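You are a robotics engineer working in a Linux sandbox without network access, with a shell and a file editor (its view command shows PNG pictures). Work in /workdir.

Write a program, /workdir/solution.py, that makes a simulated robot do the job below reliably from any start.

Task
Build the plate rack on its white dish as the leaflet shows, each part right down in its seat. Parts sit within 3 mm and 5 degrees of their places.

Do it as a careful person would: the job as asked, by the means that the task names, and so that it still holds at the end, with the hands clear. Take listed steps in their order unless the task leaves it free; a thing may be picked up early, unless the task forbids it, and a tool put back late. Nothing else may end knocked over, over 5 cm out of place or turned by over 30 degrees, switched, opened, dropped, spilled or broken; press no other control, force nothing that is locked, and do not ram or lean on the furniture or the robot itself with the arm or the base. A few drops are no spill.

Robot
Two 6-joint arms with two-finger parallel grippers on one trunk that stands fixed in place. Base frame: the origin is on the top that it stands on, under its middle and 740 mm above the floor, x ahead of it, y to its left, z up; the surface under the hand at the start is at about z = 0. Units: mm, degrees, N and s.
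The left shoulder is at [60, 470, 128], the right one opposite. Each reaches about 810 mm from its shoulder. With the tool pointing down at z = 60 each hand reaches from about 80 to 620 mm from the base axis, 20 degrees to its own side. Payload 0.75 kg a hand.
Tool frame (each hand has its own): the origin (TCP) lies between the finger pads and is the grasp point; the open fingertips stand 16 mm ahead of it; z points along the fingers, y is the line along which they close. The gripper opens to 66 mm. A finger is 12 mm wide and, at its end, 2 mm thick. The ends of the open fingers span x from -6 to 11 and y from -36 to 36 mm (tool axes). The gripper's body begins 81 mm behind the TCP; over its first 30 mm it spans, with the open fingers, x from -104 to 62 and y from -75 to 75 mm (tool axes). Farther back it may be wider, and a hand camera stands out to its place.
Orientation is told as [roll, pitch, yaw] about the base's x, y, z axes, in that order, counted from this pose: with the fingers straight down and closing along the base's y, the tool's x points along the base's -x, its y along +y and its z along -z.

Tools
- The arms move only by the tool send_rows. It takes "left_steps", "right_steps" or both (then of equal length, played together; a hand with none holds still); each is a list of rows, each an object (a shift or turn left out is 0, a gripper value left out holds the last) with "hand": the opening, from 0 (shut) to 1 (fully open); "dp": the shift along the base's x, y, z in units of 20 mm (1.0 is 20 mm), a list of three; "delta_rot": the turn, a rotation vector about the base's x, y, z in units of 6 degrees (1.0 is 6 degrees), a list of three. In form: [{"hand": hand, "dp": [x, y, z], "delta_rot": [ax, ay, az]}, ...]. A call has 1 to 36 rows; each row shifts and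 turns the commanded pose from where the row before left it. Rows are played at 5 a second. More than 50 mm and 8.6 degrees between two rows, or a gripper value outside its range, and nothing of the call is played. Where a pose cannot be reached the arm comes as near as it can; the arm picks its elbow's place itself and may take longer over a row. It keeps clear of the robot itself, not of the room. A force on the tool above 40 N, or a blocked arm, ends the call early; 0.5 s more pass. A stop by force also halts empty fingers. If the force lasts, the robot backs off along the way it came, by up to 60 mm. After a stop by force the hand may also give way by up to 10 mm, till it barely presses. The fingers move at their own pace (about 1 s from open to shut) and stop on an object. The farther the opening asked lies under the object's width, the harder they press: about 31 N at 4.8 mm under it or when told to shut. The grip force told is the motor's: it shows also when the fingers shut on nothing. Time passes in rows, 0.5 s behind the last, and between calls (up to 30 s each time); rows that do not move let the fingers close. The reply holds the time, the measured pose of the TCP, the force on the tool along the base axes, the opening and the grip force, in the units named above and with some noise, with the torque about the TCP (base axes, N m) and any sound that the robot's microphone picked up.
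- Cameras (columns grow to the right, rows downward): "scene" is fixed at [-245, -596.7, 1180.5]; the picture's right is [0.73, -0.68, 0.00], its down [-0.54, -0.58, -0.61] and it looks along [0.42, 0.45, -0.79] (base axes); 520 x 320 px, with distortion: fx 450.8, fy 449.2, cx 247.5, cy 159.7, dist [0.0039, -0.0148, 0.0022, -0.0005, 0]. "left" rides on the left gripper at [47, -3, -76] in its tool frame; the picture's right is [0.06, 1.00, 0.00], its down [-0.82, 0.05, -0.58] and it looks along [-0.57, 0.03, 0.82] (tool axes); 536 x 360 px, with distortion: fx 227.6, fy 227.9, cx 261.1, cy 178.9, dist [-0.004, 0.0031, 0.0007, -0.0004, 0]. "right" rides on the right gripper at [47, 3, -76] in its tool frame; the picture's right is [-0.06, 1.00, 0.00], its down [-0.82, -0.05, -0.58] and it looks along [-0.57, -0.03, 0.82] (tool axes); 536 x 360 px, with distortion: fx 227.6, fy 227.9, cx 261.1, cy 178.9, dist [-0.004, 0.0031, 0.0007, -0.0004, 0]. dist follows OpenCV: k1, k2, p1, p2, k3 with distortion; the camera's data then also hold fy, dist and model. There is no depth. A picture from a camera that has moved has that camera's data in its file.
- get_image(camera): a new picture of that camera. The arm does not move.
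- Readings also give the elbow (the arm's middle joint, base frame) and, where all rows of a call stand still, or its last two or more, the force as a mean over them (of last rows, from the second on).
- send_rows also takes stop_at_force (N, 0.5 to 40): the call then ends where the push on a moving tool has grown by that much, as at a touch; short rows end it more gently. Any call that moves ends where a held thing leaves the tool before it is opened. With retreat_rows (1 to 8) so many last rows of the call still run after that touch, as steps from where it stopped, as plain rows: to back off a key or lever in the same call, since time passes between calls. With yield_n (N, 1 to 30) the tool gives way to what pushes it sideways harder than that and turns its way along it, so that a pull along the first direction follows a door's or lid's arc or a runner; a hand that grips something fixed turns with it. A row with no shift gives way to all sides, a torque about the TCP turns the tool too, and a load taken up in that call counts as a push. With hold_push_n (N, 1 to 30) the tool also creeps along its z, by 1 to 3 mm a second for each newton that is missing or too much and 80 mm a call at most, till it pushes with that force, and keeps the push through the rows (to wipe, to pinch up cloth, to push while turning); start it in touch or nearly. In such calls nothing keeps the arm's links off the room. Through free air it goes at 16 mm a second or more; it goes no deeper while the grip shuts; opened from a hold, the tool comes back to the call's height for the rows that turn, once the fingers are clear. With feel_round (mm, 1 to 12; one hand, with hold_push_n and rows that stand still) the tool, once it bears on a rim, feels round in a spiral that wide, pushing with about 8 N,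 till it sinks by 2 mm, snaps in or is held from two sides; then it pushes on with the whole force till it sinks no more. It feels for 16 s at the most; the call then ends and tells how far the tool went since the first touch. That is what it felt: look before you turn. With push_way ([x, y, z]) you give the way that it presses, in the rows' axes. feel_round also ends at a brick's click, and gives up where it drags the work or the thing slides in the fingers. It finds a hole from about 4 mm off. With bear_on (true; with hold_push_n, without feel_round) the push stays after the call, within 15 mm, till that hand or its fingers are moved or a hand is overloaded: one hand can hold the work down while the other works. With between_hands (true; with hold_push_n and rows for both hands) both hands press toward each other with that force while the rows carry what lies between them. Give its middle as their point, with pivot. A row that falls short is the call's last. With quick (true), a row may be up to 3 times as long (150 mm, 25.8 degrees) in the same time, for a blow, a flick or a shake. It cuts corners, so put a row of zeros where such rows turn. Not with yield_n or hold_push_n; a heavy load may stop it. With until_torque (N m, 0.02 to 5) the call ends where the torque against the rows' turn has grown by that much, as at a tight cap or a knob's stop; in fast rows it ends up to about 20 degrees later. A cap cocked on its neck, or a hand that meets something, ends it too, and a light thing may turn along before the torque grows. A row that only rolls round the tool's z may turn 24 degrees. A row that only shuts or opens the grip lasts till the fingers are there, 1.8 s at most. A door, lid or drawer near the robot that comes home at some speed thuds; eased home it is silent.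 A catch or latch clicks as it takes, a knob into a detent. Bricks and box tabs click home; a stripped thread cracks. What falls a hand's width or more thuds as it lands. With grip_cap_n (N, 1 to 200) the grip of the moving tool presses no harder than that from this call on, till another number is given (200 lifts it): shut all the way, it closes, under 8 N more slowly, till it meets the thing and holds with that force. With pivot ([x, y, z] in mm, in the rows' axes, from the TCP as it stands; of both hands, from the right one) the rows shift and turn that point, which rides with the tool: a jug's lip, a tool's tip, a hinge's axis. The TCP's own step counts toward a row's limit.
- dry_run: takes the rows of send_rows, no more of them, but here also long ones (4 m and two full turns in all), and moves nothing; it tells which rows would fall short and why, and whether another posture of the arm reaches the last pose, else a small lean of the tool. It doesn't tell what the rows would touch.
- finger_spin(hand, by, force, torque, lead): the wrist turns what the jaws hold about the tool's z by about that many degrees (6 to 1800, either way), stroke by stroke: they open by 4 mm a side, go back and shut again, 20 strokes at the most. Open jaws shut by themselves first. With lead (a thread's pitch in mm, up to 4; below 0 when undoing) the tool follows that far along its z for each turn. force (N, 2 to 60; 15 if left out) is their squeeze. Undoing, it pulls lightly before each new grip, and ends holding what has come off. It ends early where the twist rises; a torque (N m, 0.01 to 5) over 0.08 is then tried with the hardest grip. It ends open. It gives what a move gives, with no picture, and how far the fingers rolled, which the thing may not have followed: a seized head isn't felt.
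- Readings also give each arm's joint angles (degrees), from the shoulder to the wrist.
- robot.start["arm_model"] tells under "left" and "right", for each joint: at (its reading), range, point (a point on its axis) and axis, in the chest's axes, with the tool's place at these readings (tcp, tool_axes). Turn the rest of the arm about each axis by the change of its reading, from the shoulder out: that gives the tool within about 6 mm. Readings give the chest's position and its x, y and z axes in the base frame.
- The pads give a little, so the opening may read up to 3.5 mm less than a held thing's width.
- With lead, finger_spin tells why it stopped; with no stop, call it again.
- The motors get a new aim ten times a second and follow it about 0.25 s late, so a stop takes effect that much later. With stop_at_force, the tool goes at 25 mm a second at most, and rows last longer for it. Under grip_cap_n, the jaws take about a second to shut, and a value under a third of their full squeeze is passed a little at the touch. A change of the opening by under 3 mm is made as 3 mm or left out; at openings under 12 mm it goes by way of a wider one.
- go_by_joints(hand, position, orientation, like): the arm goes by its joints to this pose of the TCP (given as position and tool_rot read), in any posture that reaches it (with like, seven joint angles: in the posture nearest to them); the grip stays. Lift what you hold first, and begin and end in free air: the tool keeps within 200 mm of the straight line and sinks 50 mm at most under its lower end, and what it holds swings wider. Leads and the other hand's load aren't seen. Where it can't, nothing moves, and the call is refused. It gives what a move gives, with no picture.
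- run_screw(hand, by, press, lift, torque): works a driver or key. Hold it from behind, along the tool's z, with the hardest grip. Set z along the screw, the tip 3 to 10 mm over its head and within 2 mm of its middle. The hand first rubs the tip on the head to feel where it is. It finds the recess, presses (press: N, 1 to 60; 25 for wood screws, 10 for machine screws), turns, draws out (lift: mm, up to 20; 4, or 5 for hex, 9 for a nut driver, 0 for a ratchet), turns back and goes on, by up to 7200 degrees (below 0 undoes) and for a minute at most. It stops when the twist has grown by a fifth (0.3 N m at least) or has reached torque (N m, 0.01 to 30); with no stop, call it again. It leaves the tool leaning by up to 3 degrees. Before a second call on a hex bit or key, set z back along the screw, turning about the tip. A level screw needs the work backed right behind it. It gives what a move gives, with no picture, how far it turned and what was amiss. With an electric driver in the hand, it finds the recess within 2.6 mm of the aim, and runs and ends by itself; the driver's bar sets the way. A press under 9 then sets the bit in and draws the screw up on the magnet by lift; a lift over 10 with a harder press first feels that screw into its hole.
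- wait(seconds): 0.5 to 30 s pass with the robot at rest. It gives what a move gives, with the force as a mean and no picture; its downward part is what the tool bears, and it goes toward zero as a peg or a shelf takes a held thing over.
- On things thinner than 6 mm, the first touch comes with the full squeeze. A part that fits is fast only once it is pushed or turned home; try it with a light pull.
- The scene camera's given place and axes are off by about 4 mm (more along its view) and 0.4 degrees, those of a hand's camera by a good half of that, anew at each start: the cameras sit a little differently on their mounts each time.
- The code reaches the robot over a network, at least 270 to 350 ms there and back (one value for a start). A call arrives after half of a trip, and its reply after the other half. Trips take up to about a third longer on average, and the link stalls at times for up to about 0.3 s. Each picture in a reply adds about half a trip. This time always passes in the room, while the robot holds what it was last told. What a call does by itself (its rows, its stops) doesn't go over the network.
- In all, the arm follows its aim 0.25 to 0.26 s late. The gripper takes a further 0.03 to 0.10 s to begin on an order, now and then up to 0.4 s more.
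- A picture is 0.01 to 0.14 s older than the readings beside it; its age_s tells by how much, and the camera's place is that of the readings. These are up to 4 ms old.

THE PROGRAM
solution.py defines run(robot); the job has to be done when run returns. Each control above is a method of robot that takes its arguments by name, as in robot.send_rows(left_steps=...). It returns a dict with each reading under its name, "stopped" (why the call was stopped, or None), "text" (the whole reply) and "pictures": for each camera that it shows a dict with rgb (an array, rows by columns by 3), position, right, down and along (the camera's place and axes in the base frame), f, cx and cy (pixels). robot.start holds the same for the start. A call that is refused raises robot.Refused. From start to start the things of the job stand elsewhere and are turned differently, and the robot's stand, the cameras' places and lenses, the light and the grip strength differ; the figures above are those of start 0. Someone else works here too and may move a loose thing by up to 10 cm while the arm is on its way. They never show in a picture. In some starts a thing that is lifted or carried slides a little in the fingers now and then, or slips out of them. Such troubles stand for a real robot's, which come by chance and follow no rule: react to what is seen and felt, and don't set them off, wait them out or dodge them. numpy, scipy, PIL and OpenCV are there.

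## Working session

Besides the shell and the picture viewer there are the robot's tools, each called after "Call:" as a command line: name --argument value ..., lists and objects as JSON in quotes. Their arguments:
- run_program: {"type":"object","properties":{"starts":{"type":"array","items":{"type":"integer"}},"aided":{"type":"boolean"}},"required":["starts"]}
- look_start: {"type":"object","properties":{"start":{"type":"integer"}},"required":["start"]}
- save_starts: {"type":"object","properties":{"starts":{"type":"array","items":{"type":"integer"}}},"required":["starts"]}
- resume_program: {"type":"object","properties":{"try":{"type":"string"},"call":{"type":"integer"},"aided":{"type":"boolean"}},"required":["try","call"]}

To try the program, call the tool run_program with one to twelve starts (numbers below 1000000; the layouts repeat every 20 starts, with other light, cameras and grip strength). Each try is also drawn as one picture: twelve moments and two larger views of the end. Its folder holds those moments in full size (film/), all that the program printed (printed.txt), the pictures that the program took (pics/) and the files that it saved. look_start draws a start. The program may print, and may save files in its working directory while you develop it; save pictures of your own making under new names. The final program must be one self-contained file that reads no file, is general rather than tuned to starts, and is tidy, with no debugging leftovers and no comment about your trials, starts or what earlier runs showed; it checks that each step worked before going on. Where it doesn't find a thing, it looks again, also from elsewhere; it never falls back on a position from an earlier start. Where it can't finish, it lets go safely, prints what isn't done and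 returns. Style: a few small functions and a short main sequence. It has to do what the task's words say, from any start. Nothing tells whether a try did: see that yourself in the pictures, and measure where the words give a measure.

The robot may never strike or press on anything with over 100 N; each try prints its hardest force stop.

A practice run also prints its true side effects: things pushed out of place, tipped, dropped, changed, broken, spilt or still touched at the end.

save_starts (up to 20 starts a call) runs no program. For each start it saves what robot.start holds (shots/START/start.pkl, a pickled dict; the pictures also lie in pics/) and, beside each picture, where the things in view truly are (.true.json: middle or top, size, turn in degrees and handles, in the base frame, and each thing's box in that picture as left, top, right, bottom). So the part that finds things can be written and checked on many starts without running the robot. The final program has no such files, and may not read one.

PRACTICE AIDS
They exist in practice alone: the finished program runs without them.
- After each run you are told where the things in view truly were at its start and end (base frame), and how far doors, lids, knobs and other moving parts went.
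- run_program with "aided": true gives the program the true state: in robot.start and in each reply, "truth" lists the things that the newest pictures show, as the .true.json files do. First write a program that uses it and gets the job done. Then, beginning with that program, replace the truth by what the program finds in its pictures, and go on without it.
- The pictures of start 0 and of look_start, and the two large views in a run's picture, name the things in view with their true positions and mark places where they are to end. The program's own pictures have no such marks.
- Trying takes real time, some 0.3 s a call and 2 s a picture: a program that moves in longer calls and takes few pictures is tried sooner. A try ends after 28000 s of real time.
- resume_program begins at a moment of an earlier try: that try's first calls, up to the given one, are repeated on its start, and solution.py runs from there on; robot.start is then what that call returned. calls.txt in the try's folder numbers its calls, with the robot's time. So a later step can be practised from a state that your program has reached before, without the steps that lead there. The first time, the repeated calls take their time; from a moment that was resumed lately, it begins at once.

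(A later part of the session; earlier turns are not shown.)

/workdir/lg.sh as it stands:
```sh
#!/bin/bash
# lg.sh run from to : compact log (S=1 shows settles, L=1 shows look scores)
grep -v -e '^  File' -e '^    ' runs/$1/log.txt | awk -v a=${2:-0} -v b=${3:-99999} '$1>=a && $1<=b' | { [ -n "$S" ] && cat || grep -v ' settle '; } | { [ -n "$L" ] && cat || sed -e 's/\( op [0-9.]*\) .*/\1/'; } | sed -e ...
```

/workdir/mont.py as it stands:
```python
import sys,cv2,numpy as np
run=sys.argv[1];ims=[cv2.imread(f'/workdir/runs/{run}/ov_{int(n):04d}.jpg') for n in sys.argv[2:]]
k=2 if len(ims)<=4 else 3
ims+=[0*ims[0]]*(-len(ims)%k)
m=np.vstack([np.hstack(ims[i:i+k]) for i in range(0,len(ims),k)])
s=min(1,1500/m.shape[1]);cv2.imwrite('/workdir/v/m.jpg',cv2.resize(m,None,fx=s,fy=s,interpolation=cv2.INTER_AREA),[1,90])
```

Call:
run_program --starts '[22,31,27,39,33,38,32,36,37,24,28,34]' --aided true

```text
start 22: the program ran to its end; ended at 503 s after 135 calls; force stops 0; side effects: none; picture: runs/018_start22/film.png
truly, at the start (base frame, mm): cross bar middle [421.0, 314.0, 36.0], turned -90.0 degrees; cross bar middle [476.0, 314.0, 36.0], turned -90.0 degrees; long rail middle [446.0, -1.0, 34.0], turned -90.0 degrees; long rail middle [492.0, -1.0, 34.0], turned -90.0 degrees; plate hoop middle [291.0, 404.0, 69.0], turned -90.0 degrees; plate hoop middle [291.0, 368.0, 69.0], turned -90.0 degrees; plate hoop middle [291.0, 332.0, 69.0], turned -90.0 degrees; plate hoop middle [291.0, 296.0, 69.0], turned -90.0 degrees; plate hoop middle [291.0, 260.0, 69.0], turned -90.0 degrees; plate hoop middle [291.0, 224.0, 69.0], turned -90.0 degrees; glass peg middle [451.0, -239.0, 75.0], turned -90.0 degrees; glass peg middle [451.0, -287.0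, 75.0], turned -90.0 degrees; glass peg middle [451.0, -335.0, 75.0], turned -90.0 degrees; glass peg middle [451.0, -383.0, 75.0], turned -90.0 degrees; cutlery cup middle [357.0, -390.0, 59.0], turned -2.0 degrees; cup divider middle [299.0, -366.0, 66.0], turned -90.0 degrees
truly, at the end (base frame, mm): cross bar middle [421.0, 314.0, 36.0], turned -90.0 degrees; cross bar middle [476.0, 314.0, 36.0], turned -90.0 degrees; long rail middle [446.0, -1.0, 34.0], turned -90.0 degrees; long rail middle [492.0, -1.0, 34.0], turned -90.0 degrees; plate hoop middle [291.0, 404.0, 69.0], turned -90.0 degrees; plate hoop middle [291.0, 368.0, 69.0], turned -90.0 degrees; plate hoop middle [291.0, 332.0, 69.0], turned -90.0 degrees; plate hoop middle [291.0, 296.0, 69.0], turned -90.0 degrees; plate hoop middle [291.0, 260.0, 69.0], turned -90.0 degrees; plate hoop middle [291.0, 224.0, 69.0], turned -90.0 degrees; glass peg middle [451.0, -239.0, 75.0], turned -90.0 degrees; glass peg middle [451.0, -287.0, 75.0], turned -90.0 degrees; glass peg middle [451.0, -335.0, 75.0], turned -90.0 degrees; glass peg middle [451.0, -383.0, 75.0], turned -90.0 degrees; cutlery cup middle [357.0, -390.0, 59.0], turned -2.0 degrees; cup divider middle [299.0, -366.0, 66.0], turned -90.0 degrees
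Giving up: the divider stand is not found.
Not in its seat: bar, bar, rail, rail, hoop, hoop, hoop, hoop, hoop, hoop, peg, peg, peg, peg, cup, divider.
calls 135 clock 502.6 cpu 86

start 31: the program ran to its end; ended at 1337 s after 610 calls; force stops 0; side effects: none; picture: runs/018_start31/film.png
truly, at the start (base frame, mm): cross bar middle [423.0, 362.0, 36.0], turned -96.0 degrees; cross bar middle [478.0, 296.0, 36.0], turned 88.0 degrees; long rail middle [446.0, -1.0, 34.0], turned -90.0 degrees; long rail middle [492.0, -1.0, 34.0], turned -90.0 degrees; plate hoop middle [291.0, 404.0, 69.0], turned -90.0 degrees; plate hoop middle [291.0, 368.0, 69.0], turned -90.0 degrees; plate hoop middle [291.0, 332.0, 69.0], turned -90.0 degrees; plate hoop middle [291.0, 296.0, 69.0], turned -90.0 degrees; plate hoop middle [291.0, 260.0, 69.0], turned -90.0 degrees; plate hoop middle [291.0, 224.0, 69.0], turned -90.0 degrees; glass peg middle [451.0, -239.0, 75.0], turned -90.0 degrees; glass peg middle [451.0, -287.0, 75.0], turned -90.0 degrees; glass peg middle [451.0, -335.0, 75.0], turned -90.0 degrees; glass peg middle [451.0, -383.0, 75.0], turned -90.0 degrees; cutlery cup middle [290.0, -278.0, 59.0], turned -105.0 degrees; cup divider middle [299.0, -366.0, 66.0], turned -90.0 degrees
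truly, at the end (base frame, mm): cross bar middle [306.0, 140.0, 42.0], turned 0.0 degrees; cross bar middle [306.0, -60.0, 42.0], turned -180.0 degrees; long rail middle [260.0, 39.0, 56.0], turned -90.0 degrees; long rail middle [351.0, 40.0, 56.0], turned -90.0 degrees; plate hoop middle [305.0, 54.0, 103.0], turned -90.0 degrees; plate hoop middle [305.0, -5.0, 103.0], turned -89.0 degrees; plate hoop middle [305.0, -35.0, 103.0], turned -89.0 degrees; plate hoop middle [305.0, 25.0, 103.0], turned -89.0 degrees; plate hoop middle [305.0, 84.0, 103.0], turned -90.0 degrees; plate hoop middle [305.0, 114.0, 103.0], turned -89.0 degrees; glass peg middle [226.0, -61.0, 97.0], turned -48.0 degrees; glass peg middle [386.0, -60.0, 97.0], turned -90.0 degrees; glass peg middle [226.0, 139.0, 97.0], turned -42.0 degrees; glass peg middle [385.0, 140.0, 97.0], turned -7.0 degrees; cutlery cup middle [306.0, -133.0, 65.0], turned -90.0 degrees; cup divider middle [306.0, -132.0, 76.0], turned -90.0 degrees
Setback: the hoop is 1.6 mm and 1.9 degrees off its seat.
Setback: the hoop is 1.6 mm and 2.1 degrees off its seat.
Setback: the hoop is 2.7 mm and 3.4 degrees off its seat.
The rack is built.
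calls 610 clock 1336.5 cpu 242

start 27: the program ran to its end; ended at 986 s after 395 calls; force stops 0; side effects: none; picture: runs/018_start27/film.png
truly, at the start (base frame, mm): cross bar middle [421.0, 314.0, 36.0], turned -90.0 degrees; cross bar middle [457.0, 246.0, 36.0], turned 90.0 degrees; long rail middle [446.0, -1.0, 34.0], turned -90.0 degrees; long rail middle [492.0, -1.0, 34.0], turned -90.0 degrees; plate hoop middle [291.0, 404.0, 69.0], turned -90.0 degrees; plate hoop middle [291.0, 368.0, 69.0], turned -90.0 degrees; plate hoop middle [291.0, 332.0, 69.0], turned -90.0 degrees; plate hoop middle [291.0, 296.0, 69.0], turned -90.0 degrees; plate hoop middle [291.0, 260.0, 69.0], turned -90.0 degrees; plate hoop middle [291.0, 224.0, 69.0], turned -90.0 degrees; glass peg middle [451.0, -239.0, 75.0], turned -90.0 degrees; glass peg middle [451.0, -287.0, 75.0], turned -90.0 degrees; glass peg middle [451.0, -335.0, 75.0], turned -90.0 degrees; glass peg middle [451.0, -383.0, 75.0], turned -90.0 degrees; cutlery cup middle [372.0, -320.0, 59.0], turned 3.0 degrees; cup divider middle [299.0, -366.0, 66.0], turned -90.0 degrees
truly, at the end (base frame, mm): cross bar middle [305.0, 140.0, 42.0], turned 0.0 degrees; cross bar middle [306.0, -60.0, 42.0], turned -180.0 degrees; long rail middle [260.0, 40.0, 56.0], turned -90.0 degrees; long rail middle [350.0, 41.0, 56.0], turned -90.0 degrees; plate hoop middle [291.0, 404.0, 69.0], turned -90.0 degrees; plate hoop middle [290.0, 345.0, 51.0], turned -29.0 degrees; plate hoop middle [305.0, -37.0, 103.0], turned -90.0 degrees; plate hoop middle [291.0, 296.0, 69.0], turned -90.0 degrees; plate hoop middle [291.0, 260.0, 69.0], turned -90.0 degrees; plate hoop middle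 [291.0, 224.0, 69.0], turned -90.0 degrees; glass peg middle [451.0, -239.0, 75.0], turned -90.0 degrees; glass peg middle [451.0, -287.0, 75.0], turned -90.0 degrees; glass peg middle [451.0, -335.0, 75.0], turned -90.0 degrees; glass peg middle [451.0, -383.0, 75.0], turned -90.0 degrees; cutlery cup middle [372.0, -320.0, 59.0], turned 3.0 degrees; cup divider middle [300.0, -366.0, 66.0], turned -90.0 degrees
Setback: the hoop does not go into its seat.
Giving up: the hoop is not found.
Not in its seat: hoop, hoop, hoop, hoop, hoop, peg, peg, peg, peg, cup, divider.
calls 395 clock 985.6 cpu 254

start 39: the program ran to its end; ended at 1379 s after 595 calls; force stops 0; side effects: none; picture: runs/018_start39/film.png
truly, at the start (base frame, mm): cross bar middle [421.0, 314.0, 36.0], turned -90.0 degrees; cross bar middle [476.0, 314.0, 36.0], turned -90.0 degrees; long rail middle [453.0, 65.0, 34.0], turned 88.0 degrees; long rail middle [492.0, -1.0, 34.0], turned -90.0 degrees; plate hoop middle [291.0, 404.0, 69.0], turned -90.0 degrees; plate hoop middle [291.0, 368.0, 69.0], turned -90.0 degrees; plate hoop middle [291.0, 332.0, 69.0], turned -90.0 degrees; plate hoop middle [291.0, 296.0, 69.0], turned -90.0 degrees; plate hoop middle [291.0, 260.0, 69.0], turned -90.0 degrees; plate hoop middle [291.0, 224.0, 69.0], turned -90.0 degrees; glass peg middle [451.0, -239.0, 75.0], turned -90.0 degrees; glass peg middle [451.0, -287.0, 75.0], turned -90.0 degrees; glass peg middle [451.0, -335.0, 75.0], turned -90.0 degrees; glass peg middle [451.0, -383.0, 75.0], turned -90.0 degrees; cutlery cup middle [211.0, -349.0, 59.0], turned -96.0 degrees; cup divider middle [299.0, -366.0, 66.0], turned -90.0 degrees
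truly, at the end (base frame, mm): cross bar middle [307.0, 139.0, 42.0], turned 0.0 degrees; cross bar middle [306.0, -61.0, 42.0], turned 0.0 degrees; long rail middle [351.0, 39.0, 56.0], turned 90.0 degrees; long rail middle [261.0, 39.0, 56.0], turned -90.0 degrees; plate hoop middle [306.0, 55.0, 103.0], turned -90.0 degrees; plate hoop middle [306.0, 84.0, 103.0], turned -89.0 degrees; plate hoop middle [306.0, -36.0, 103.0], turned -90.0 degrees; plate hoop middle [306.0, -6.0, 103.0], turned -89.0 degrees; plate hoop middle [306.0, 24.0, 103.0], turned -89.0 degrees; plate hoop middle [306.0, 115.0, 103.0], turned -90.0 degrees; glass peg middle [227.0, -61.0, 97.0], turned -45.0 degrees; glass peg middle [387.0, -61.0, 97.0], turned -90.0 degrees; glass peg middle [226.0, 139.0, 97.0], turned -39.0 degrees; glass peg middle [387.0, 139.0, 97.0], turned 12.0 degrees; cutlery cup middle [307.0, -133.0, 65.0], turned -90.0 degrees; slip ring middle [161.0, -694.0, 26.0], turned -90.0 degrees
Setback: the hoop is 1.2 mm and 1.9 degrees off its seat.
Setback: the hoop is 3.7 mm and 3.1 degrees off its seat.
Setback: the hoop is 2.0 mm and 2.3 degrees off its seat.
The rack is built.
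calls 595 clock 1378.3 cpu 237

start 33: the program ran to its end; ended at 1367 s after 583 calls; force stops 0; side effects: none; picture: runs/018_start33/film.png
truly, at the start (base frame, mm): cross bar middle [390.0, 307.0, 36.0], turned -76.0 degrees; cross bar middle [500.0, 262.0, 36.0], turned -87.0 degrees; long rail middle [446.0, -1.0, 34.0], turned -90.0 degrees; long rail middle [492.0, -1.0, 34.0], turned -90.0 degrees; plate hoop middle [291.0, 404.0, 69.0], turned -90.0 degrees; plate hoop middle [291.0, 368.0, 69.0], turned -90.0 degrees; plate hoop middle [291.0, 332.0, 69.0], turned -90.0 degrees; plate hoop middle [291.0, 296.0, 69.0], turned -90.0 degrees; plate hoop middle [291.0, 260.0, 69.0], turned -90.0 degrees; plate hoop middle [291.0, 224.0, 69.0], turned -90.0 degrees; glass peg middle [451.0, -239.0, 75.0], turned -90.0 degrees; glass peg middle [451.0, -287.0, 75.0], turned -90.0 degrees; glass peg middle [451.0, -335.0, 75.0], turned -90.0 degrees; glass peg middle [451.0, -383.0, 75.0], turned -90.0 degrees; cutlery cup middle [230.0, -279.0, 59.0], turned -9.0 degrees; cup divider middle [299.0, -366.0, 66.0], turned -90.0 degrees
truly, at the end (base frame, mm): cross bar middle [306.0, 140.0, 42.0], turned 180.0 degrees; cross bar middle [305.0, -60.0, 42.0], turned 0.0 degrees; long rail middle [260.0, 40.0, 56.0], turned -90.0 degrees; long rail middle [350.0, 40.0, 56.0], turned -90.0 degrees; plate hoop middle [305.0, 85.0, 103.0], turned -90.0 degrees; plate hoop middle [305.0, -4.0, 103.0], turned -90.0 degrees; plate hoop middle [305.0, -35.0, 103.0], turned -90.0 degrees; plate hoop middle [306.0, 26.0, 103.0], turned -90.0 degrees; plate hoop middle [305.0, 55.0, 103.0], turned -90.0 degrees; plate hoop middle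 [305.0, 116.0, 103.0], turned -90.0 degrees; glass peg middle [385.0, -60.0, 97.0], turned -91.0 degrees; glass peg middle [226.0, 140.0, 97.0], turned -124.0 degrees; glass peg middle [226.0, -122.0, 44.0], turned 57.0 degrees; glass peg middle [386.0, 140.0, 97.0], turned -36.0 degrees; cutlery cup middle [230.0, -279.0, 59.0], turned -9.0 degrees; cup divider middle [301.0, -366.0, 66.0], turned -90.0 degrees
Setback: the hoop is 1.7 mm and 2.1 degrees off its seat.
Setback: the hoop is 2.9 mm and 2.7 degrees off its seat.
Setback: the hoop is 1.6 mm and 2.1 degrees off its seat.
Setback: the hoop is 4.4 mm and 0.7 degrees off its seat.
Setback: the peg is not seen where it should be.
Setback: no arm can bring a peg to its seat.
Setback: no arm can bring a peg to its seat.
Setback: no arm can bring a peg to its seat.
Setback: no arm can bring a peg to its seat.
Setback: no arm can bring a peg to its seat.
Setback: no arm can bring a peg to its seat.
Setback: no arm can bring a peg to its seat.
Setback: no arm can bring a peg to its seat.
Setback: no arm can bring a peg to its seat.
Setback: no arm can bring a peg to its seat.
Giving up: a peg could not be set.
Not in its seat: peg, cup, divider.
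calls 583 clock 1366.9 cpu 369

start 38: the program ran to its end; ended at 1780 s after 785 calls; force stops 0; side effects: none; picture: runs/018_start38/film.png
truly, at the start (base frame, mm): cross bar middle [415.0, 352.0, 36.0], turned 84.0 degrees; cross bar middle [499.0, 314.0, 36.0], turned -94.0 degrees; long rail middle [446.0, -1.0, 34.0], turned -90.0 degrees; long rail middle [492.0, -1.0, 34.0], turned -90.0 degrees; plate hoop middle [291.0, 404.0, 69.0], turned -90.0 degrees; plate hoop middle [291.0, 368.0, 69.0], turned -90.0 degrees; plate hoop middle [291.0, 332.0, 69.0], turned -90.0 degrees; plate hoop middle [291.0, 296.0, 69.0], turned -90.0 degrees; plate hoop middle [291.0, 260.0, 69.0], turned -90.0 degrees; plate hoop middle [291.0, 224.0, 69.0], turned -90.0 degrees; glass peg middle [451.0, -239.0, 75.0], turned -90.0 degrees; glass peg middle [451.0, -287.0, 75.0], turned -90.0 degrees; glass peg middle [451.0, -335.0, 75.0], turned -90.0 degrees; glass peg middle [451.0, -383.0, 75.0], turned -90.0 degrees; cutlery cup middle [376.0, -415.0, 59.0], turned 20.0 degrees; cup divider middle [299.0, -366.0, 66.0], turned -90.0 degrees
truly, at the end (base frame, mm): cross bar middle [307.0, 138.0, 42.0], turned 180.0 degrees; cross bar middle [307.0, -62.0, 42.0], turned 0.0 degrees; long rail middle [262.0, 38.0, 56.0], turned -90.0 degrees; long rail middle [352.0, 38.0, 56.0], turned -90.0 degrees; plate hoop middle [307.0, 113.0, 103.0], turned -90.0 degrees; plate hoop middle [306.0, 23.0, 103.0], turned -90.0 degrees; plate hoop middle [306.0, -37.0, 103.0], turned -90.0 degrees; plate hoop middle [306.0, -7.0, 103.0], turned -90.0 degrees; plate hoop middle [307.0, 53.0, 103.0], turned -90.0 degrees; plate hoop middle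 [307.0, 83.0, 103.0], turned -90.0 degrees; glass peg middle [227.0, -61.0, 97.0], turned -91.0 degrees; glass peg middle [387.0, -62.0, 97.0], turned -45.0 degrees; glass peg middle [228.0, 138.0, 97.0], turned -34.0 degrees; glass peg middle [387.0, 138.0, 97.0], turned -47.0 degrees; cutlery cup middle [306.0, -134.0, 65.0], turned -90.0 degrees; cup divider middle [305.0, -134.0, 76.0], turned -90.0 degrees
Setback: the right arm stays 3.5 mm off its aim.
Setback: the hoop is 2.6 mm and 2.4 degrees off its seat.
Setback: the hoop is 2.1 mm and 1.8 degrees off its seat.
Setback: the hoop is 3.0 mm and 3.0 degrees off its seat.
Setback: the hoop is 4.3 mm and 0.9 degrees off its seat.
Setback: the hoop is 4.2 mm and 0.4 degrees off its seat.
Setback: the hoop is 3.5 mm and 0.7 degrees off its seat.
The rack is built.
calls 785 clock 1779.7 cpu 264

start 32: the program ran to its end; ended at 1428 s after 641 calls; force stops 0; side effects: none; picture: runs/018_start32/film.png
truly, at the start (base frame, mm): cross bar middle [421.0, 314.0, 36.0], turned -90.0 degrees; cross bar middle [503.0, 382.0, 36.0], turned -115.0 degrees; long rail middle [446.0, -1.0, 34.0], turned -90.0 degrees; long rail middle [493.0, -105.0, 34.0], turned 93.0 degrees; plate hoop middle [291.0, 404.0, 69.0], turned -90.0 degrees; plate hoop middle [291.0, 368.0, 69.0], turned -90.0 degrees; plate hoop middle [291.0, 332.0, 69.0], turned -90.0 degrees; plate hoop middle [291.0, 296.0, 69.0], turned -90.0 degrees; plate hoop middle [291.0, 260.0, 69.0], turned -90.0 degrees; plate hoop middle [291.0, 224.0, 69.0], turned -90.0 degrees; glass peg middle [451.0, -239.0, 75.0], turned -90.0 degrees; glass peg middle [451.0, -287.0, 75.0], turned -90.0 degrees; glass peg middle [451.0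, -335.0, 75.0], turned -90.0 degrees; glass peg middle [451.0, -383.0, 75.0], turned -90.0 degrees; cutlery cup middle [197.0, -287.0, 59.0], turned 92.0 degrees; cup divider middle [299.0, -366.0, 66.0], turned -90.0 degrees
truly, at the end (base frame, mm): cross bar middle [305.0, 139.0, 42.0], turned 0.0 degrees; cross bar middle [305.0, -61.0, 42.0], turned -180.0 degrees; long rail middle [350.0, 40.0, 56.0], turned -90.0 degrees; long rail middle [260.0, 39.0, 56.0], turned 90.0 degrees; plate hoop middle [305.0, 115.0, 103.0], turned -90.0 degrees; plate hoop middle [305.0, 24.0, 103.0], turned -89.0 degrees; plate hoop middle [305.0, -36.0, 103.0], turned -89.0 degrees; plate hoop middle [305.0, -6.0, 103.0], turned -89.0 degrees; plate hoop middle [305.0, 54.0, 103.0], turned -90.0 degrees; plate hoop middle [305.0, 84.0, 103.0], turned -90.0 degrees; glass peg middle [225.0, -62.0, 97.0], turned -86.0 degrees; glass peg middle [385.0, -60.0, 97.0], turned -90.0 degrees; glass peg middle [226.0, 138.0, 97.0], turned -43.0 degrees; glass peg middle [385.0, 139.0, 97.0], turned -34.0 degrees; cutlery cup middle [306.0, -133.0, 65.0], turned 90.0 degrees; cup divider middle [306.0, -133.0, 76.0], turned -90.0 degrees
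Setback: the hoop is 2.2 mm and 2.7 degrees off its seat.
Setback: the hoop is 1.8 mm and 2.3 degrees off its seat.
Setback: the hoop is 2.5 mm and 2.4 degrees off its seat.
Setback: the hoop is 4.6 mm and 1.1 degrees off its seat.
Setback: the hoop is 1.7 mm and 2.0 degrees off its seat.
The rack is built.
calls 641 clock 1427.8 cpu 238

start 36: the program ran to its end; ended at 1528 s after 693 calls; force stops 0; side effects: none; picture: runs/018_start36/film.png
truly, at the start (base frame, mm): cross bar middle [426.0, 292.0, 36.0], turned 101.0 degrees; cross bar middle [476.0, 314.0, 36.0], turned -90.0 degrees; long rail middle [446.0, -1.0, 34.0], turned -90.0 degrees; long rail middle [492.0, -1.0, 34.0], turned -90.0 degrees; plate hoop middle [291.0, 404.0, 69.0], turned -90.0 degrees; plate hoop middle [291.0, 368.0, 69.0], turned -90.0 degrees; plate hoop middle [291.0, 332.0, 69.0], turned -90.0 degrees; plate hoop middle [291.0, 296.0, 69.0], turned -90.0 degrees; plate hoop middle [291.0, 260.0, 69.0], turned -90.0 degrees; plate hoop middle [291.0, 224.0, 69.0], turned -90.0 degrees; glass peg middle [451.0, -239.0, 75.0], turned -90.0 degrees; glass peg middle [451.0, -287.0, 75.0], turned -90.0 degrees; glass peg middle [451.0, -335.0, 75.0], turned -90.0 degrees; glass peg middle [451.0, -383.0, 75.0], turned -90.0 degrees; cutlery cup middle [203.0, -292.0, 59.0], turned 154.0 degrees; cup divider middle [299.0, -366.0, 66.0], turned -90.0 degrees
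truly, at the end (base frame, mm): cross bar middle [306.0, 140.0, 42.0], turned -180.0 degrees; cross bar middle [306.0, -60.0, 42.0], turned 0.0 degrees; long rail middle [261.0, 40.0, 56.0], turned -90.0 degrees; long rail middle [351.0, 40.0, 56.0], turned -90.0 degrees; plate hoop middle [306.0, 115.0, 103.0], turned -90.0 degrees; plate hoop middle [305.0, 25.0, 103.0], turned -90.0 degrees; plate hoop middle [305.0, 55.0, 103.0], turned -89.0 degrees; plate hoop middle [305.0, -35.0, 103.0], turned -90.0 degrees; plate hoop middle [306.0, -5.0, 103.0], turned -90.0 degrees; plate hoop middle [306.0, 85.0, 103.0], turned -90.0 degrees; glass peg middle [225.0, -61.0, 97.0], turned -103.0 degrees; glass peg middle [385.0, -61.0, 97.0], turned -44.0 degrees; glass peg middle [226.0, 139.0, 97.0], turned -45.0 degrees; glass peg middle [386.0, 140.0, 97.0], turned -46.0 degrees; cutlery cup middle [306.0, -133.0, 65.0], turned 90.0 degrees; cup divider middle [305.0, -133.0, 76.0], turned -90.0 degrees
Setback: the right arm was stopped: stopped in row 12 (right hand): the held thing left the tool; the commanded pose is now the measured one.
Setback: the hoop is 3.0 mm and 2.6 degrees off its seat.
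Setback: the hoop is 2.4 mm and 1.8 degrees off its seat.
Setback: the hoop is 2.2 mm and 2.1 degrees off its seat.
Setback: the hoop is 1.4 mm and 1.9 degrees off its seat.
Setback: the hoop is 4.3 mm and 1.0 degrees off its seat.
The rack is built.
calls 693 clock 1527.5 cpu 244

start 37: the program ran to its end; ended at 1304 s after 583 calls; force stops 0; side effects: none; picture: runs/018_start37/film.png
truly, at the start (base frame, mm): cross bar middle [394.0, 362.0, 36.0], turned -90.0 degrees; cross bar middle [500.0, 340.0, 36.0], turned -99.0 degrees; long rail middle [446.0, -1.0, 34.0], turned -90.0 degrees; long rail middle [492.0, -1.0, 34.0], turned -90.0 degrees; plate hoop middle [291.0, 404.0, 69.0], turned -90.0 degrees; plate hoop middle [291.0, 368.0, 69.0], turned -90.0 degrees; plate hoop middle [291.0, 332.0, 69.0], turned -90.0 degrees; plate hoop middle [291.0, 296.0, 69.0], turned -90.0 degrees; plate hoop middle [291.0, 260.0, 69.0], turned -90.0 degrees; plate hoop middle [291.0, 224.0, 69.0], turned -90.0 degrees; glass peg middle [451.0, -239.0, 75.0], turned -90.0 degrees; glass peg middle [451.0, -287.0, 75.0], turned -90.0 degrees; glass peg middle [451.0, -335.0, 75.0], turned -90.0 degrees; glass peg middle [451.0, -383.0, 75.0], turned -90.0 degrees; cutlery cup middle [249.0, -267.0, 59.0], turned -124.0 degrees; cup divider middle [299.0, -366.0, 66.0], turned -90.0 degrees
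truly, at the end (base frame, mm): cross bar middle [306.0, 139.0, 42.0], turned 0.0 degrees; cross bar middle [306.0, -61.0, 42.0], turned -180.0 degrees; long rail middle [261.0, 39.0, 56.0], turned -90.0 degrees; long rail middle [351.0, 39.0, 56.0], turned -90.0 degrees; plate hoop middle [306.0, 114.0, 103.0], turned -90.0 degrees; plate hoop middle [306.0, 54.0, 103.0], turned -89.0 degrees; plate hoop middle [305.0, -6.0, 103.0], turned -90.0 degrees; plate hoop middle [305.0, -36.0, 103.0], turned -90.0 degrees; plate hoop middle [305.0, 24.0, 103.0], turned -90.0 degrees; plate hoop middle [306.0, 84.0, 103.0], turned -90.0 degrees; glass peg middle [226.0, -61.0, 97.0], turned -45.0 degrees; glass peg middle [386.0, -60.0, 97.0], turned -90.0 degrees; glass peg middle [226.0, 139.0, 97.0], turned -43.0 degrees; glass peg middle [386.0, 140.0, 97.0], turned -10.0 degrees; cutlery cup middle [306.0, -133.0, 65.0], turned -90.0 degrees; coupling nut middle [251.0, -694.0, 31.0], turned -90.0 degrees
Setback: the hoop is 2.9 mm and 3.0 degrees off its seat.
Setback: the hoop is 2.2 mm and 2.5 degrees off its seat.
The rack is built.
calls 583 clock 1303.4 cpu 228

start 24: the program ran to its end; ended at 1723 s after 749 calls; force stops 0; side effects: none; picture: runs/018_start24/film.png
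truly, at the start (base frame, mm): cross bar middle [399.0, 292.0, 36.0], turned 81.0 degrees; cross bar middle [492.0, 407.0, 36.0], turned -78.0 degrees; long rail middle [446.0, -1.0, 34.0], turned -90.0 degrees; long rail middle [492.0, -1.0, 34.0], turned -90.0 degrees; plate hoop middle [291.0, 404.0, 69.0], turned -90.0 degrees; plate hoop middle [291.0, 368.0, 69.0], turned -90.0 degrees; plate hoop middle [291.0, 332.0, 69.0], turned -90.0 degrees; plate hoop middle [291.0, 296.0, 69.0], turned -90.0 degrees; plate hoop middle [291.0, 260.0, 69.0], turned -90.0 degrees; plate hoop middle [291.0, 224.0, 69.0], turned -90.0 degrees; glass peg middle [451.0, -239.0, 75.0], turned -90.0 degrees; glass peg middle [451.0, -287.0, 75.0], turned -90.0 degrees; glass peg middle [451.0, -335.0, 75.0], turned -90.0 degrees; glass peg middle [451.0, -383.0, 75.0], turned -90.0 degrees; cutlery cup middle [211.0, -357.0, 59.0], turned -101.0 degrees; cup divider middle [299.0, -366.0, 66.0], turned -90.0 degrees
truly, at the end (base frame, mm): cross bar middle [305.0, 141.0, 42.0], turned -180.0 degrees; cross bar middle [305.0, -59.0, 42.0], turned 0.0 degrees; long rail middle [260.0, 41.0, 56.0], turned -90.0 degrees; long rail middle [350.0, 41.0, 56.0], turned -90.0 degrees; plate hoop middle [291.0, 404.0, 69.0], turned -90.0 degrees; plate hoop middle [305.0, 54.0, 103.0], turned -90.0 degrees; plate hoop middle [304.0, -31.0, 103.0], turned -90.0 degrees; plate hoop middle [305.0, -6.0, 103.0], turned -90.0 degrees; plate hoop middle [305.0, 28.0, 103.0], turned -90.0 degrees; plate hoop middle [304.0, 113.0, 103.0], turned -90.0 degrees; glass peg middle [451.0, -239.0, 75.0], turned -90.0 degrees; glass peg middle [451.0, -287.0, 75.0], turned -90.0 degrees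; glass peg middle [451.0, -335.0, 75.0], turned -90.0 degrees; glass peg middle [451.0, -383.0, 75.0], turned -90.0 degrees; cutlery cup middle [211.0, -357.0, 59.0], turned -101.0 degrees; cup divider middle [300.0, -366.0, 66.0], turned -90.0 degrees
Setback: the hoop does not go into its seat.
Setback: the hoop is not seen where it should be.
Setback: the hoop is not seen where it should be.
Setback: the hoop is not seen where it should be.
Setback: the hoop has left the fingers.
Giving up: the hoop is not found.
Not in its seat: hoop, hoop, peg, peg, peg, peg, cup, divider.
calls 749 clock 1723.3 cpu 363

start 28: the program ran to its end; ended at 1132 s after 405 calls; force stops 0; side effects: none; picture: runs/018_start28/film.png
truly, at the start (base frame, mm): cross bar middle [421.0, 314.0, 36.0], turned -90.0 degrees; cross bar middle [501.0, 369.0, 36.0], turned 96.0 degrees; long rail middle [446.0, -1.0, 34.0], turned -90.0 degrees; long rail middle [492.0, -1.0, 34.0], turned -90.0 degrees; plate hoop middle [291.0, 404.0, 69.0], turned -90.0 degrees; plate hoop middle [291.0, 368.0, 69.0], turned -90.0 degrees; plate hoop middle [291.0, 332.0, 69.0], turned -90.0 degrees; plate hoop middle [291.0, 296.0, 69.0], turned -90.0 degrees; plate hoop middle [291.0, 260.0, 69.0], turned -90.0 degrees; plate hoop middle [291.0, 224.0, 69.0], turned -90.0 degrees; glass peg middle [451.0, -239.0, 75.0], turned -90.0 degrees; glass peg middle [451.0, -287.0, 75.0], turned -90.0 degrees; glass peg middle [451.0, -335.0, 75.0], turned -90.0 degrees; glass peg middle [451.0, -383.0, 75.0], turned -90.0 degrees; cutlery cup middle [211.0, -342.0, 59.0], turned -40.0 degrees; cup divider middle [299.0, -366.0, 66.0], turned -90.0 degrees
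truly, at the end (base frame, mm): cross bar middle [307.0, 140.0, 42.0], turned 0.0 degrees; cross bar middle [308.0, -60.0, 42.0], turned -180.0 degrees; long rail middle [263.0, 41.0, 56.0], turned -90.0 degrees; long rail middle [353.0, 41.0, 56.0], turned -90.0 degrees; plate hoop middle [292.0, 405.0, 70.0], turned -90.0 degrees; plate hoop middle [294.0, 384.0, 75.0], turned 71.0 degrees; plate hoop middle [307.0, -4.0, 103.0], turned -89.0 degrees; plate hoop middle [307.0, -34.0, 103.0], turned -90.0 degrees; plate hoop middle [307.0, 25.0, 103.0], turned -90.0 degrees; plate hoop middle [291.0, 225.0, 69.0], turned -90.0 degrees; glass peg middle [451.0, -239.0, 75.0], turned -90.0 degrees; glass peg middle [451.0, -287.0, 75.0], turned -90.0 degrees; glass peg middle [451.0, -335.0, 75.0], turned -90.0 degrees; glass peg middle [451.0, -383.0, 75.0], turned -90.0 degrees; cutlery cup middle [211.0, -342.0, 59.0], turned -40.0 degrees; cup divider middle [300.0, -366.0, 66.0], turned -90.0 degrees
Setback: the hoop is not seen where it should be.
Setback: the hoop is not seen where it should be.
Setback: the hoop is not seen where it should be.
Giving up: the hoop is not found.
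Not in its seat: hoop, hoop, hoop, peg, peg, peg, peg, cup, divider.
calls 405 clock 1131.9 cpu 249

start 34: the program ran to its end; ended at 1609 s after 727 calls; force stops 0; side effects: none; picture: runs/018_start34/film.png
truly, at the start (base frame, mm): cross bar middle [437.0, 312.0, 36.0], turned -90.0 degrees; cross bar middle [545.0, 378.0, 9.0], turned -87.0 degrees; long rail middle [446.0, -1.0, 34.0], turned -90.0 degrees; long rail middle [492.0, -1.0, 34.0], turned -90.0 degrees; plate hoop middle [291.0, 404.0, 69.0], turned -90.0 degrees; plate hoop middle [291.0, 368.0, 69.0], turned -90.0 degrees; plate hoop middle [291.0, 332.0, 69.0], turned -90.0 degrees; plate hoop middle [291.0, 296.0, 69.0], turned -90.0 degrees; plate hoop middle [291.0, 260.0, 69.0], turned -90.0 degrees; plate hoop middle [291.0, 224.0, 69.0], turned -90.0 degrees; glass peg middle [451.0, -239.0, 75.0], turned -90.0 degrees; glass peg middle [451.0, -287.0, 75.0], turned -90.0 degrees; glass peg middle [451.0, -335.0, 75.0], turned -90.0 degrees; glass peg middle [451.0, -383.0, 75.0], turned -90.0 degrees; cutlery cup middle [201.0, -333.0, 59.0], turned -54.0 degrees; cup divider middle [299.0, -366.0, 66.0], turned -90.0 degrees
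truly, at the end (base frame, mm): cross bar middle [306.0, -60.0, 42.0], turned 0.0 degrees; cross bar middle [305.0, 140.0, 42.0], turned -180.0 degrees; long rail middle [260.0, 40.0, 56.0], turned -90.0 degrees; long rail middle [350.0, 40.0, 56.0], turned -90.0 degrees; plate hoop middle [305.0, 115.0, 103.0], turned -89.0 degrees; plate hoop middle [306.0, 24.0, 103.0], turned -90.0 degrees; plate hoop middle [305.0, -35.0, 103.0], turned -90.0 degrees; plate hoop middle [306.0, -5.0, 103.0], turned -90.0 degrees; plate hoop middle [306.0, 55.0, 103.0], turned -89.0 degrees; plate hoop middle [305.0, 85.0, 103.0], turned -89.0 degrees; glass peg middle [225.0, -61.0, 97.0], turned -50.0 degrees; glass peg middle [386.0, -60.0, 97.0], turned -90.0 degrees; glass peg middle [226.0, 140.0, 97.0], turned -7.0 degrees; glass peg middle [386.0, 140.0, 97.0], turned -2.0 degrees; cutlery cup middle [306.0, -132.0, 65.0], turned -90.0 degrees; cup divider middle [306.0, -132.0, 76.0], turned -90.0 degrees
Setback: the hoop is 1.4 mm and 1.8 degrees off its seat.
Setback: the hoop is 1.5 mm and 2.0 degrees off its seat.
Setback: the hoop is 4.7 mm and 0.8 degrees off its seat.
Setback: the hoop is 2.5 mm and 3.3 degrees off its seat.
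Setback: the hoop is 2.5 mm and 3.0 degrees off its seat.
The rack is built.
calls 727 clock 1608.4 cpu 332
```

```bash
cd /workdir; for s in 27 24 28 33; do echo == $s; grep -h -e "=== move" -e SETBACK -e '!!' runs/018_start$s/log.txt | cut -c1-150 | tail -n +5; done
```

```text
== 27
 134   328 === move hoop 4 left grip 0
 162   388 === move hoop 5 left grip 0
 277   599 SETBACK the hoop does not go into its seat
 313   666 !! stopped in row 4 (left hand): the held thing left the tool; the commanded pose is now the measured one []
== 24
 142   345 === move hoop 4 left grip 0
 174   411 === move hoop 5 left grip 0
 204   469 === move hoop 6 left grip 0
 232   522 === move hoop 7 left grip 0
 260   576 === move hoop 8 left grip 0
 363   751 SETBACK the hoop does not go into its seat
 415   877 === move hoop 8 left grip 0
 418   892 SETBACK the hoop is not seen where it should be
 426   914 === move hoop 8 left grip 0
 428   923 SETBACK the hoop is not seen where it should be
 436   946 === move hoop 8 left grip 0
 506  1078 SETBACK the hoop is not seen where it should be
 530  1128 === move hoop 8 left grip 0
 653  1363 SETBACK the hoop has left the fingers
== 28
 129   346 !! stopped in row 4 (right hand): the force on the tool changed by as much as was asked; the commanded pose now lies on the row's line, as 
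 143   389 !! stopped in row 3 (right hand): the force on the tool changed by as much as was asked; the commanded pose now lies on the row's line, as 
 160   437 !! stopped in row 5 (right hand): the force on the tool changed by as much as was asked; the commanded pose now lies on the row's line, as 
 174   465 !! stopped in row 5 (right hand): it sank and bears again, or is held from two sides; the commanded pose is now the measured one []
 179   476 === move hoop 4 left grip 0
 209   540 === move hoop 5 left grip 0
 234   592 === move hoop 6 left grip 0
 260   644 === move hoop 7 left grip 0
 262   649 SETBACK the hoop is not seen where it should be
 279   710 === move hoop 7 left grip 0
 294   749 SETBACK the hoop is not seen where it should be
 318   805 === move hoop 7 left grip 0
 325   824 SETBACK the hoop is not seen where it should be
== 33
 128   322 !! stopped in row 5 (right hand): it sank and bears again, or is held from two sides; the commanded pose is now the measured one []
 130   344 !! stopped in row 3 (right hand): the force on the tool changed by as much as was asked; the commanded pose now lies on the row's line, as 
 135   353 === move hoop 4 left grip 0
 168   423 SETBACK the hoop is 1.7 mm and 2.1 degrees off its seat
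 168   423 === move hoop 4 left grip 0
 182   447 === move hoop 5 left grip 0
 212   509 === move hoop 6 left grip 0
 237   559 SETBACK the hoop is 2.9 mm and 2.7 degrees off its seat
 237   559 === move hoop 6 left grip 0
 252   584 === move hoop 7 left grip 0
 277   632 === move hoop 8 left grip 0
 306   690 SETBACK the hoop is 1.6 mm and 2.1 degrees off its seat
 306   690 === move hoop 8 left grip 0
 320   714 === move hoop 9 left grip 0
 356   787 === move hoop 5 left grip 0
 378   839 === move peg 13 right grip 0
 403   898 === move peg 10 left grip 0
 433   970 === move peg 13 right grip 0
 459  1029 === move peg 11 left grip 0
 486  1092 SETBACK the peg is not seen where it should be
 490  1101 !! stopped in row 17 (left hand): the force on the tool changed by as much as was asked; the commanded pose now lies on the row's line, as 
 504  1152 === move peg 13 right grip 0
 530  1218 === move peg 11 left grip 0
 557  1279 === move peg 12 right grip 0
```

```bash
cd /workdir; W=200 ./lg.sh 018_start27 162 215 | cut -c1-200; python mont.py 018_start27 $(ls runs/018_start27/ov_* | sed 's/.*ov_0*//;s/.jpg//' | awk '$1>=170 && $1<=200' | head -6)
```

```text
162 388 look l [299.6 -22.9 199.2 -154.2 -0.4 -179.9] op 65.9  hoop [300.1 -42.9 52.9 0 0.3 -0.4] dish: [0.4 -35.6 37.1 0 0.3 -0.2] true [306 -34 103] yaw -90.0 tilt 0 err [0.1 -1.7 -0.6]
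162 388 check hoop 0.8 -0.3 1 lean 0.3
162 388 > next_move
162 388 === move hoop 5 left grip 0
162 388 > approach
162 388 travel room 30 height 180 2
164 395 look l [284.7 383 162.1 -154 -0.3 179.8] op 65.9  hoop [287.2 362.5 20.6 -0.4 0.2 -0.5] dish: [-15 369.7 4.8 -0.4 0.2 -0.1] true [291 368 69] yaw -90.0 tilt 0 err [-0.3 2 1.2]
167 400 look l [286.8 374.3 141.7 -154.5 -0.4 179.6] op 22.1  hoop [287.2 362.6 20.5 -0.4 0.3 -0.5] dish: [-15.2 369.7 4.8 -0.4 0.3 -0.1] true [291 368 69] yaw -90.0 tilt 0 err [-0.4 2 1.2]
169 403 look l [288.2 367.1 126.2 -154.6 -0.3 179.5] op 22.1  hoop [287.3 362.7 20.6 -0.3 0.4 -0.6] dish: [-15.3 369.9 4.9 -0.3 0.3 -0.2] true [291 368 69] yaw -90.0 tilt 0 err [-0.5 2.1 1.3]
169 403 > grasp
170 405 > lift
172 409 look l [287.3 366.5 174.5 -154.3 -0 179.4] op 4.5  hoop held [-0.9 42.8 95.5 -154.2 0.3 -179.7] dish: [-14.9 370.4 54.1 0.1 -0.4 -0.4] true [290 368 118] yaw -90.0 tilt 1 err [0.2 2.3 1.5]
172 409 > insert
172 409 travel room 28 height 234 2
174 417 look l [300 -10.3 200.5 -154.2 -0.5 179.8] op 4.5  hoop held [-0.8 42.7 95.6 -154.3 0.3 -179.5] dish: [-0.6 -6.4 80 -0.1 -0 -0.1] true [305 -5 147] yaw -90.0 tilt 0 err [-0.1 -1.4 -1.6]
177 422 look l [300.4 -9.9 192.1 -154 -0.3 -180 ] op 4.5  hoop held [-0.8 42.8 95.8 -154.3 0.3 -179.5] dish: [0.5 -6.4 71.4 -0.3 -0.2 0.1] true [306 -5 138] yaw -89.0 tilt 0 err [-0.1 -1.1 -1.2]
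181 429 look l [299.6 -9.4 183.9 -154.4 -0.6 -179.9] op 4.5  hoop held [-0.8 42.8 95.9 -154.3 0.2 -179.5] dish: [-0.5 -5.1 63.1 0.1 0.1 0.1] true [305 -4 130] yaw -89.0 tilt 0 err [0.1 -1.1 -1.5]
183 433 look l [297.2 -14.1 176.8 -153.1 -0.4 -179.9] op 4.5  hoop held [-0.5 42.8 95.6 -154.3 -0 -179.5] dish: [-2.6 -11.7 56.4 -1.2 0.1 0 ] true [303 -6 123] yaw -89.0 tilt 3 err [0 -4.7 -1.3]
183 433 entered [7 19] 20.5
184 433 look l [297.1 -14.2 176.8 -153 -0.3 -179.9] op 4.5  hoop held [-0.4 42.7 95.3 -154.3 -0.1 -179.5] dish: [-2.6 -11.8 56.6 -1.2 0.1 0 ] true [303 -6 123] yaw -89.0 tilt 3 err [0 -4.7 -1 ]
184 433 after lower [7 19.2]
186 437 look l [296.6 -13 187.3 -153.4 -0.3 -179.8] op 4.5  hoop held [-0.6 41.9 95.8 -154.9 0.1 -179.4] dish: [-2.6 -10.8 67 -1.4 -0.1 0.1] true [303 -5 134] yaw -89.0 tilt 3 err [-0.2 -4.6 -1.6]
192 448 look l [298.8 -11 190.7 -155 -0.6 -180 ] op 4.5  hoop held [-0.6 42 95.7 -154.7 0.1 -179.5] dish: [-0.9 -5.7 70.3 0.3 0.2 -0 ] true [305 -1 137] yaw -90.0 tilt 4 err [-0.2 -4.9 -1.4]
194 451 look l [299 -10.4 184.5 -154.6 -0.3 -179.8] op 4.5  hoop held [-0.5 42.1 95.7 -154.6 0 -179.4] dish: [-0.1 -5.6 64.1 0 -0 0.1] true [305 -1 131] yaw -89.0 tilt 4 err [0.4 -4.6 -1.6]
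196 456 look l [299.1 -14.9 176.3 -153.2 -0.2 -179.4] op 4.5  hoop held [-0.1 42 95.6 -154.7 -0.4 -179.4] dish: [0.1 -12.8 56.2 -1.5 0.2 0.3] true [305 -4 123] yaw -89.0 tilt 6 err [0.8 -7.5 -1.5]
196 456 entered [7.6 18.9] 20.5
197 456 look l [298.9 -14.9 176.3 -153.2 -0.2 -179.4] op 4.5  hoop held [0.1 41.6 95.6 -155 -0.6 -179.4] dish: [-0.1 -13.2 56.4 -1.8 0.4 0.2] true [305 -4 123] yaw -89.0 tilt 6 err [0.7 -7.7 -1.3]
197 456 after lower [7.9 19.2]
199 460 look l [299.3 -13.7 189.2 -153.6 -0.5 -179.4] op 4.5  hoop held [0.2 41.2 95.3 -155.2 -0.7 -179.4] dish: [-0.3 -11.5 69.7 -1.6 0.8 0.1] true [306 -3 136] yaw -89.0 tilt 6 err [-0.1 -7.2 -1 ]
201 463 look l [297.1 -9.4 189.2 -155.3 0.6 -179.5] op 4.5  hoop held [-0 41.2 95.2 -155.2 -0.5 -179.4] dish: [-0.3 -4.1 69.6 0.1 -0.4 0.2] true [305 3 136] yaw -89.0 tilt 8 err [-0.1 -7.2 -1.1]
203 466 look l [298 -9.4 183 -155.3 0.3 -179.5] op 4.5  hoop held [-0.1 41.2 95.1 -155.1 -0.4 -179.4] dish: [0.3 -3.9 63.5 0.2 -0.2 0.3] true [305 3 130] yaw -89.0 tilt 8 err [0.6 -7.1 -1.1]
205 470 look l [299.5 -13.9 175.3 -153.8 0.4 -179.1] op 4.5  hoop held [1.5 41.1 95 -155.3 -1.5 -179.5] dish: [0.6 -11.5 56 -1.5 0.7 0.2] true [306 1 123] yaw -89.0 tilt 11 err [0.6 -11.2 -1.7]
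205 470 entered [6.2 19.1] 20.5
206 470 look l [299.2 -14 175.2 -153.7 0.4 -179.2] op 4.5  hoop held [1.7 40.8 94.4 -155.4 -1.5 -179.5] dish: [0.3 -11.5 56.6 -1.7 0.7 0.1] true [306 1 123] yaw -89.0 tilt 11 err [0.4 -11.1 -1.1]
206 470 after lower [6.3 19.7]
208 475 look l [299.2 -13.4 185.4 -154.1 0.2 -179.4] op 4.5  hoop held [1.7 40.1 94.2 -155.9 -1.7 -179.6] dish: [-0.1 -10.9 67.2 -1.9 1.1 -0.1] true [306 2 133] yaw -89.0 tilt 11 err [0.4 -11.3 -0.5]
211 481 look l [296.8 -12.8 187.9 -156.1 1.2 -179.4] op 4.5  hoop held [1.6 39.9 94.2 -156 -1.6 -179.6] dish: [-0.5 -6.9 69.6 0 0 0.1] true [305 4 136] yaw -89.0 tilt 13 err [-0 -10.9 -1.1]
214 486 look l [297.3 -12.4 181.5 -156.2 1.3 -179.1] op 4.5  hoop held [1.6 40.1 94.1 -155.9 -1.4 -179.7] dish: [0.2 -5.9 63.3 0.3 -0.2 0.4] true [305 5 129] yaw -89.0 tilt 13 err [0.6 -11.1 -0.4]
```

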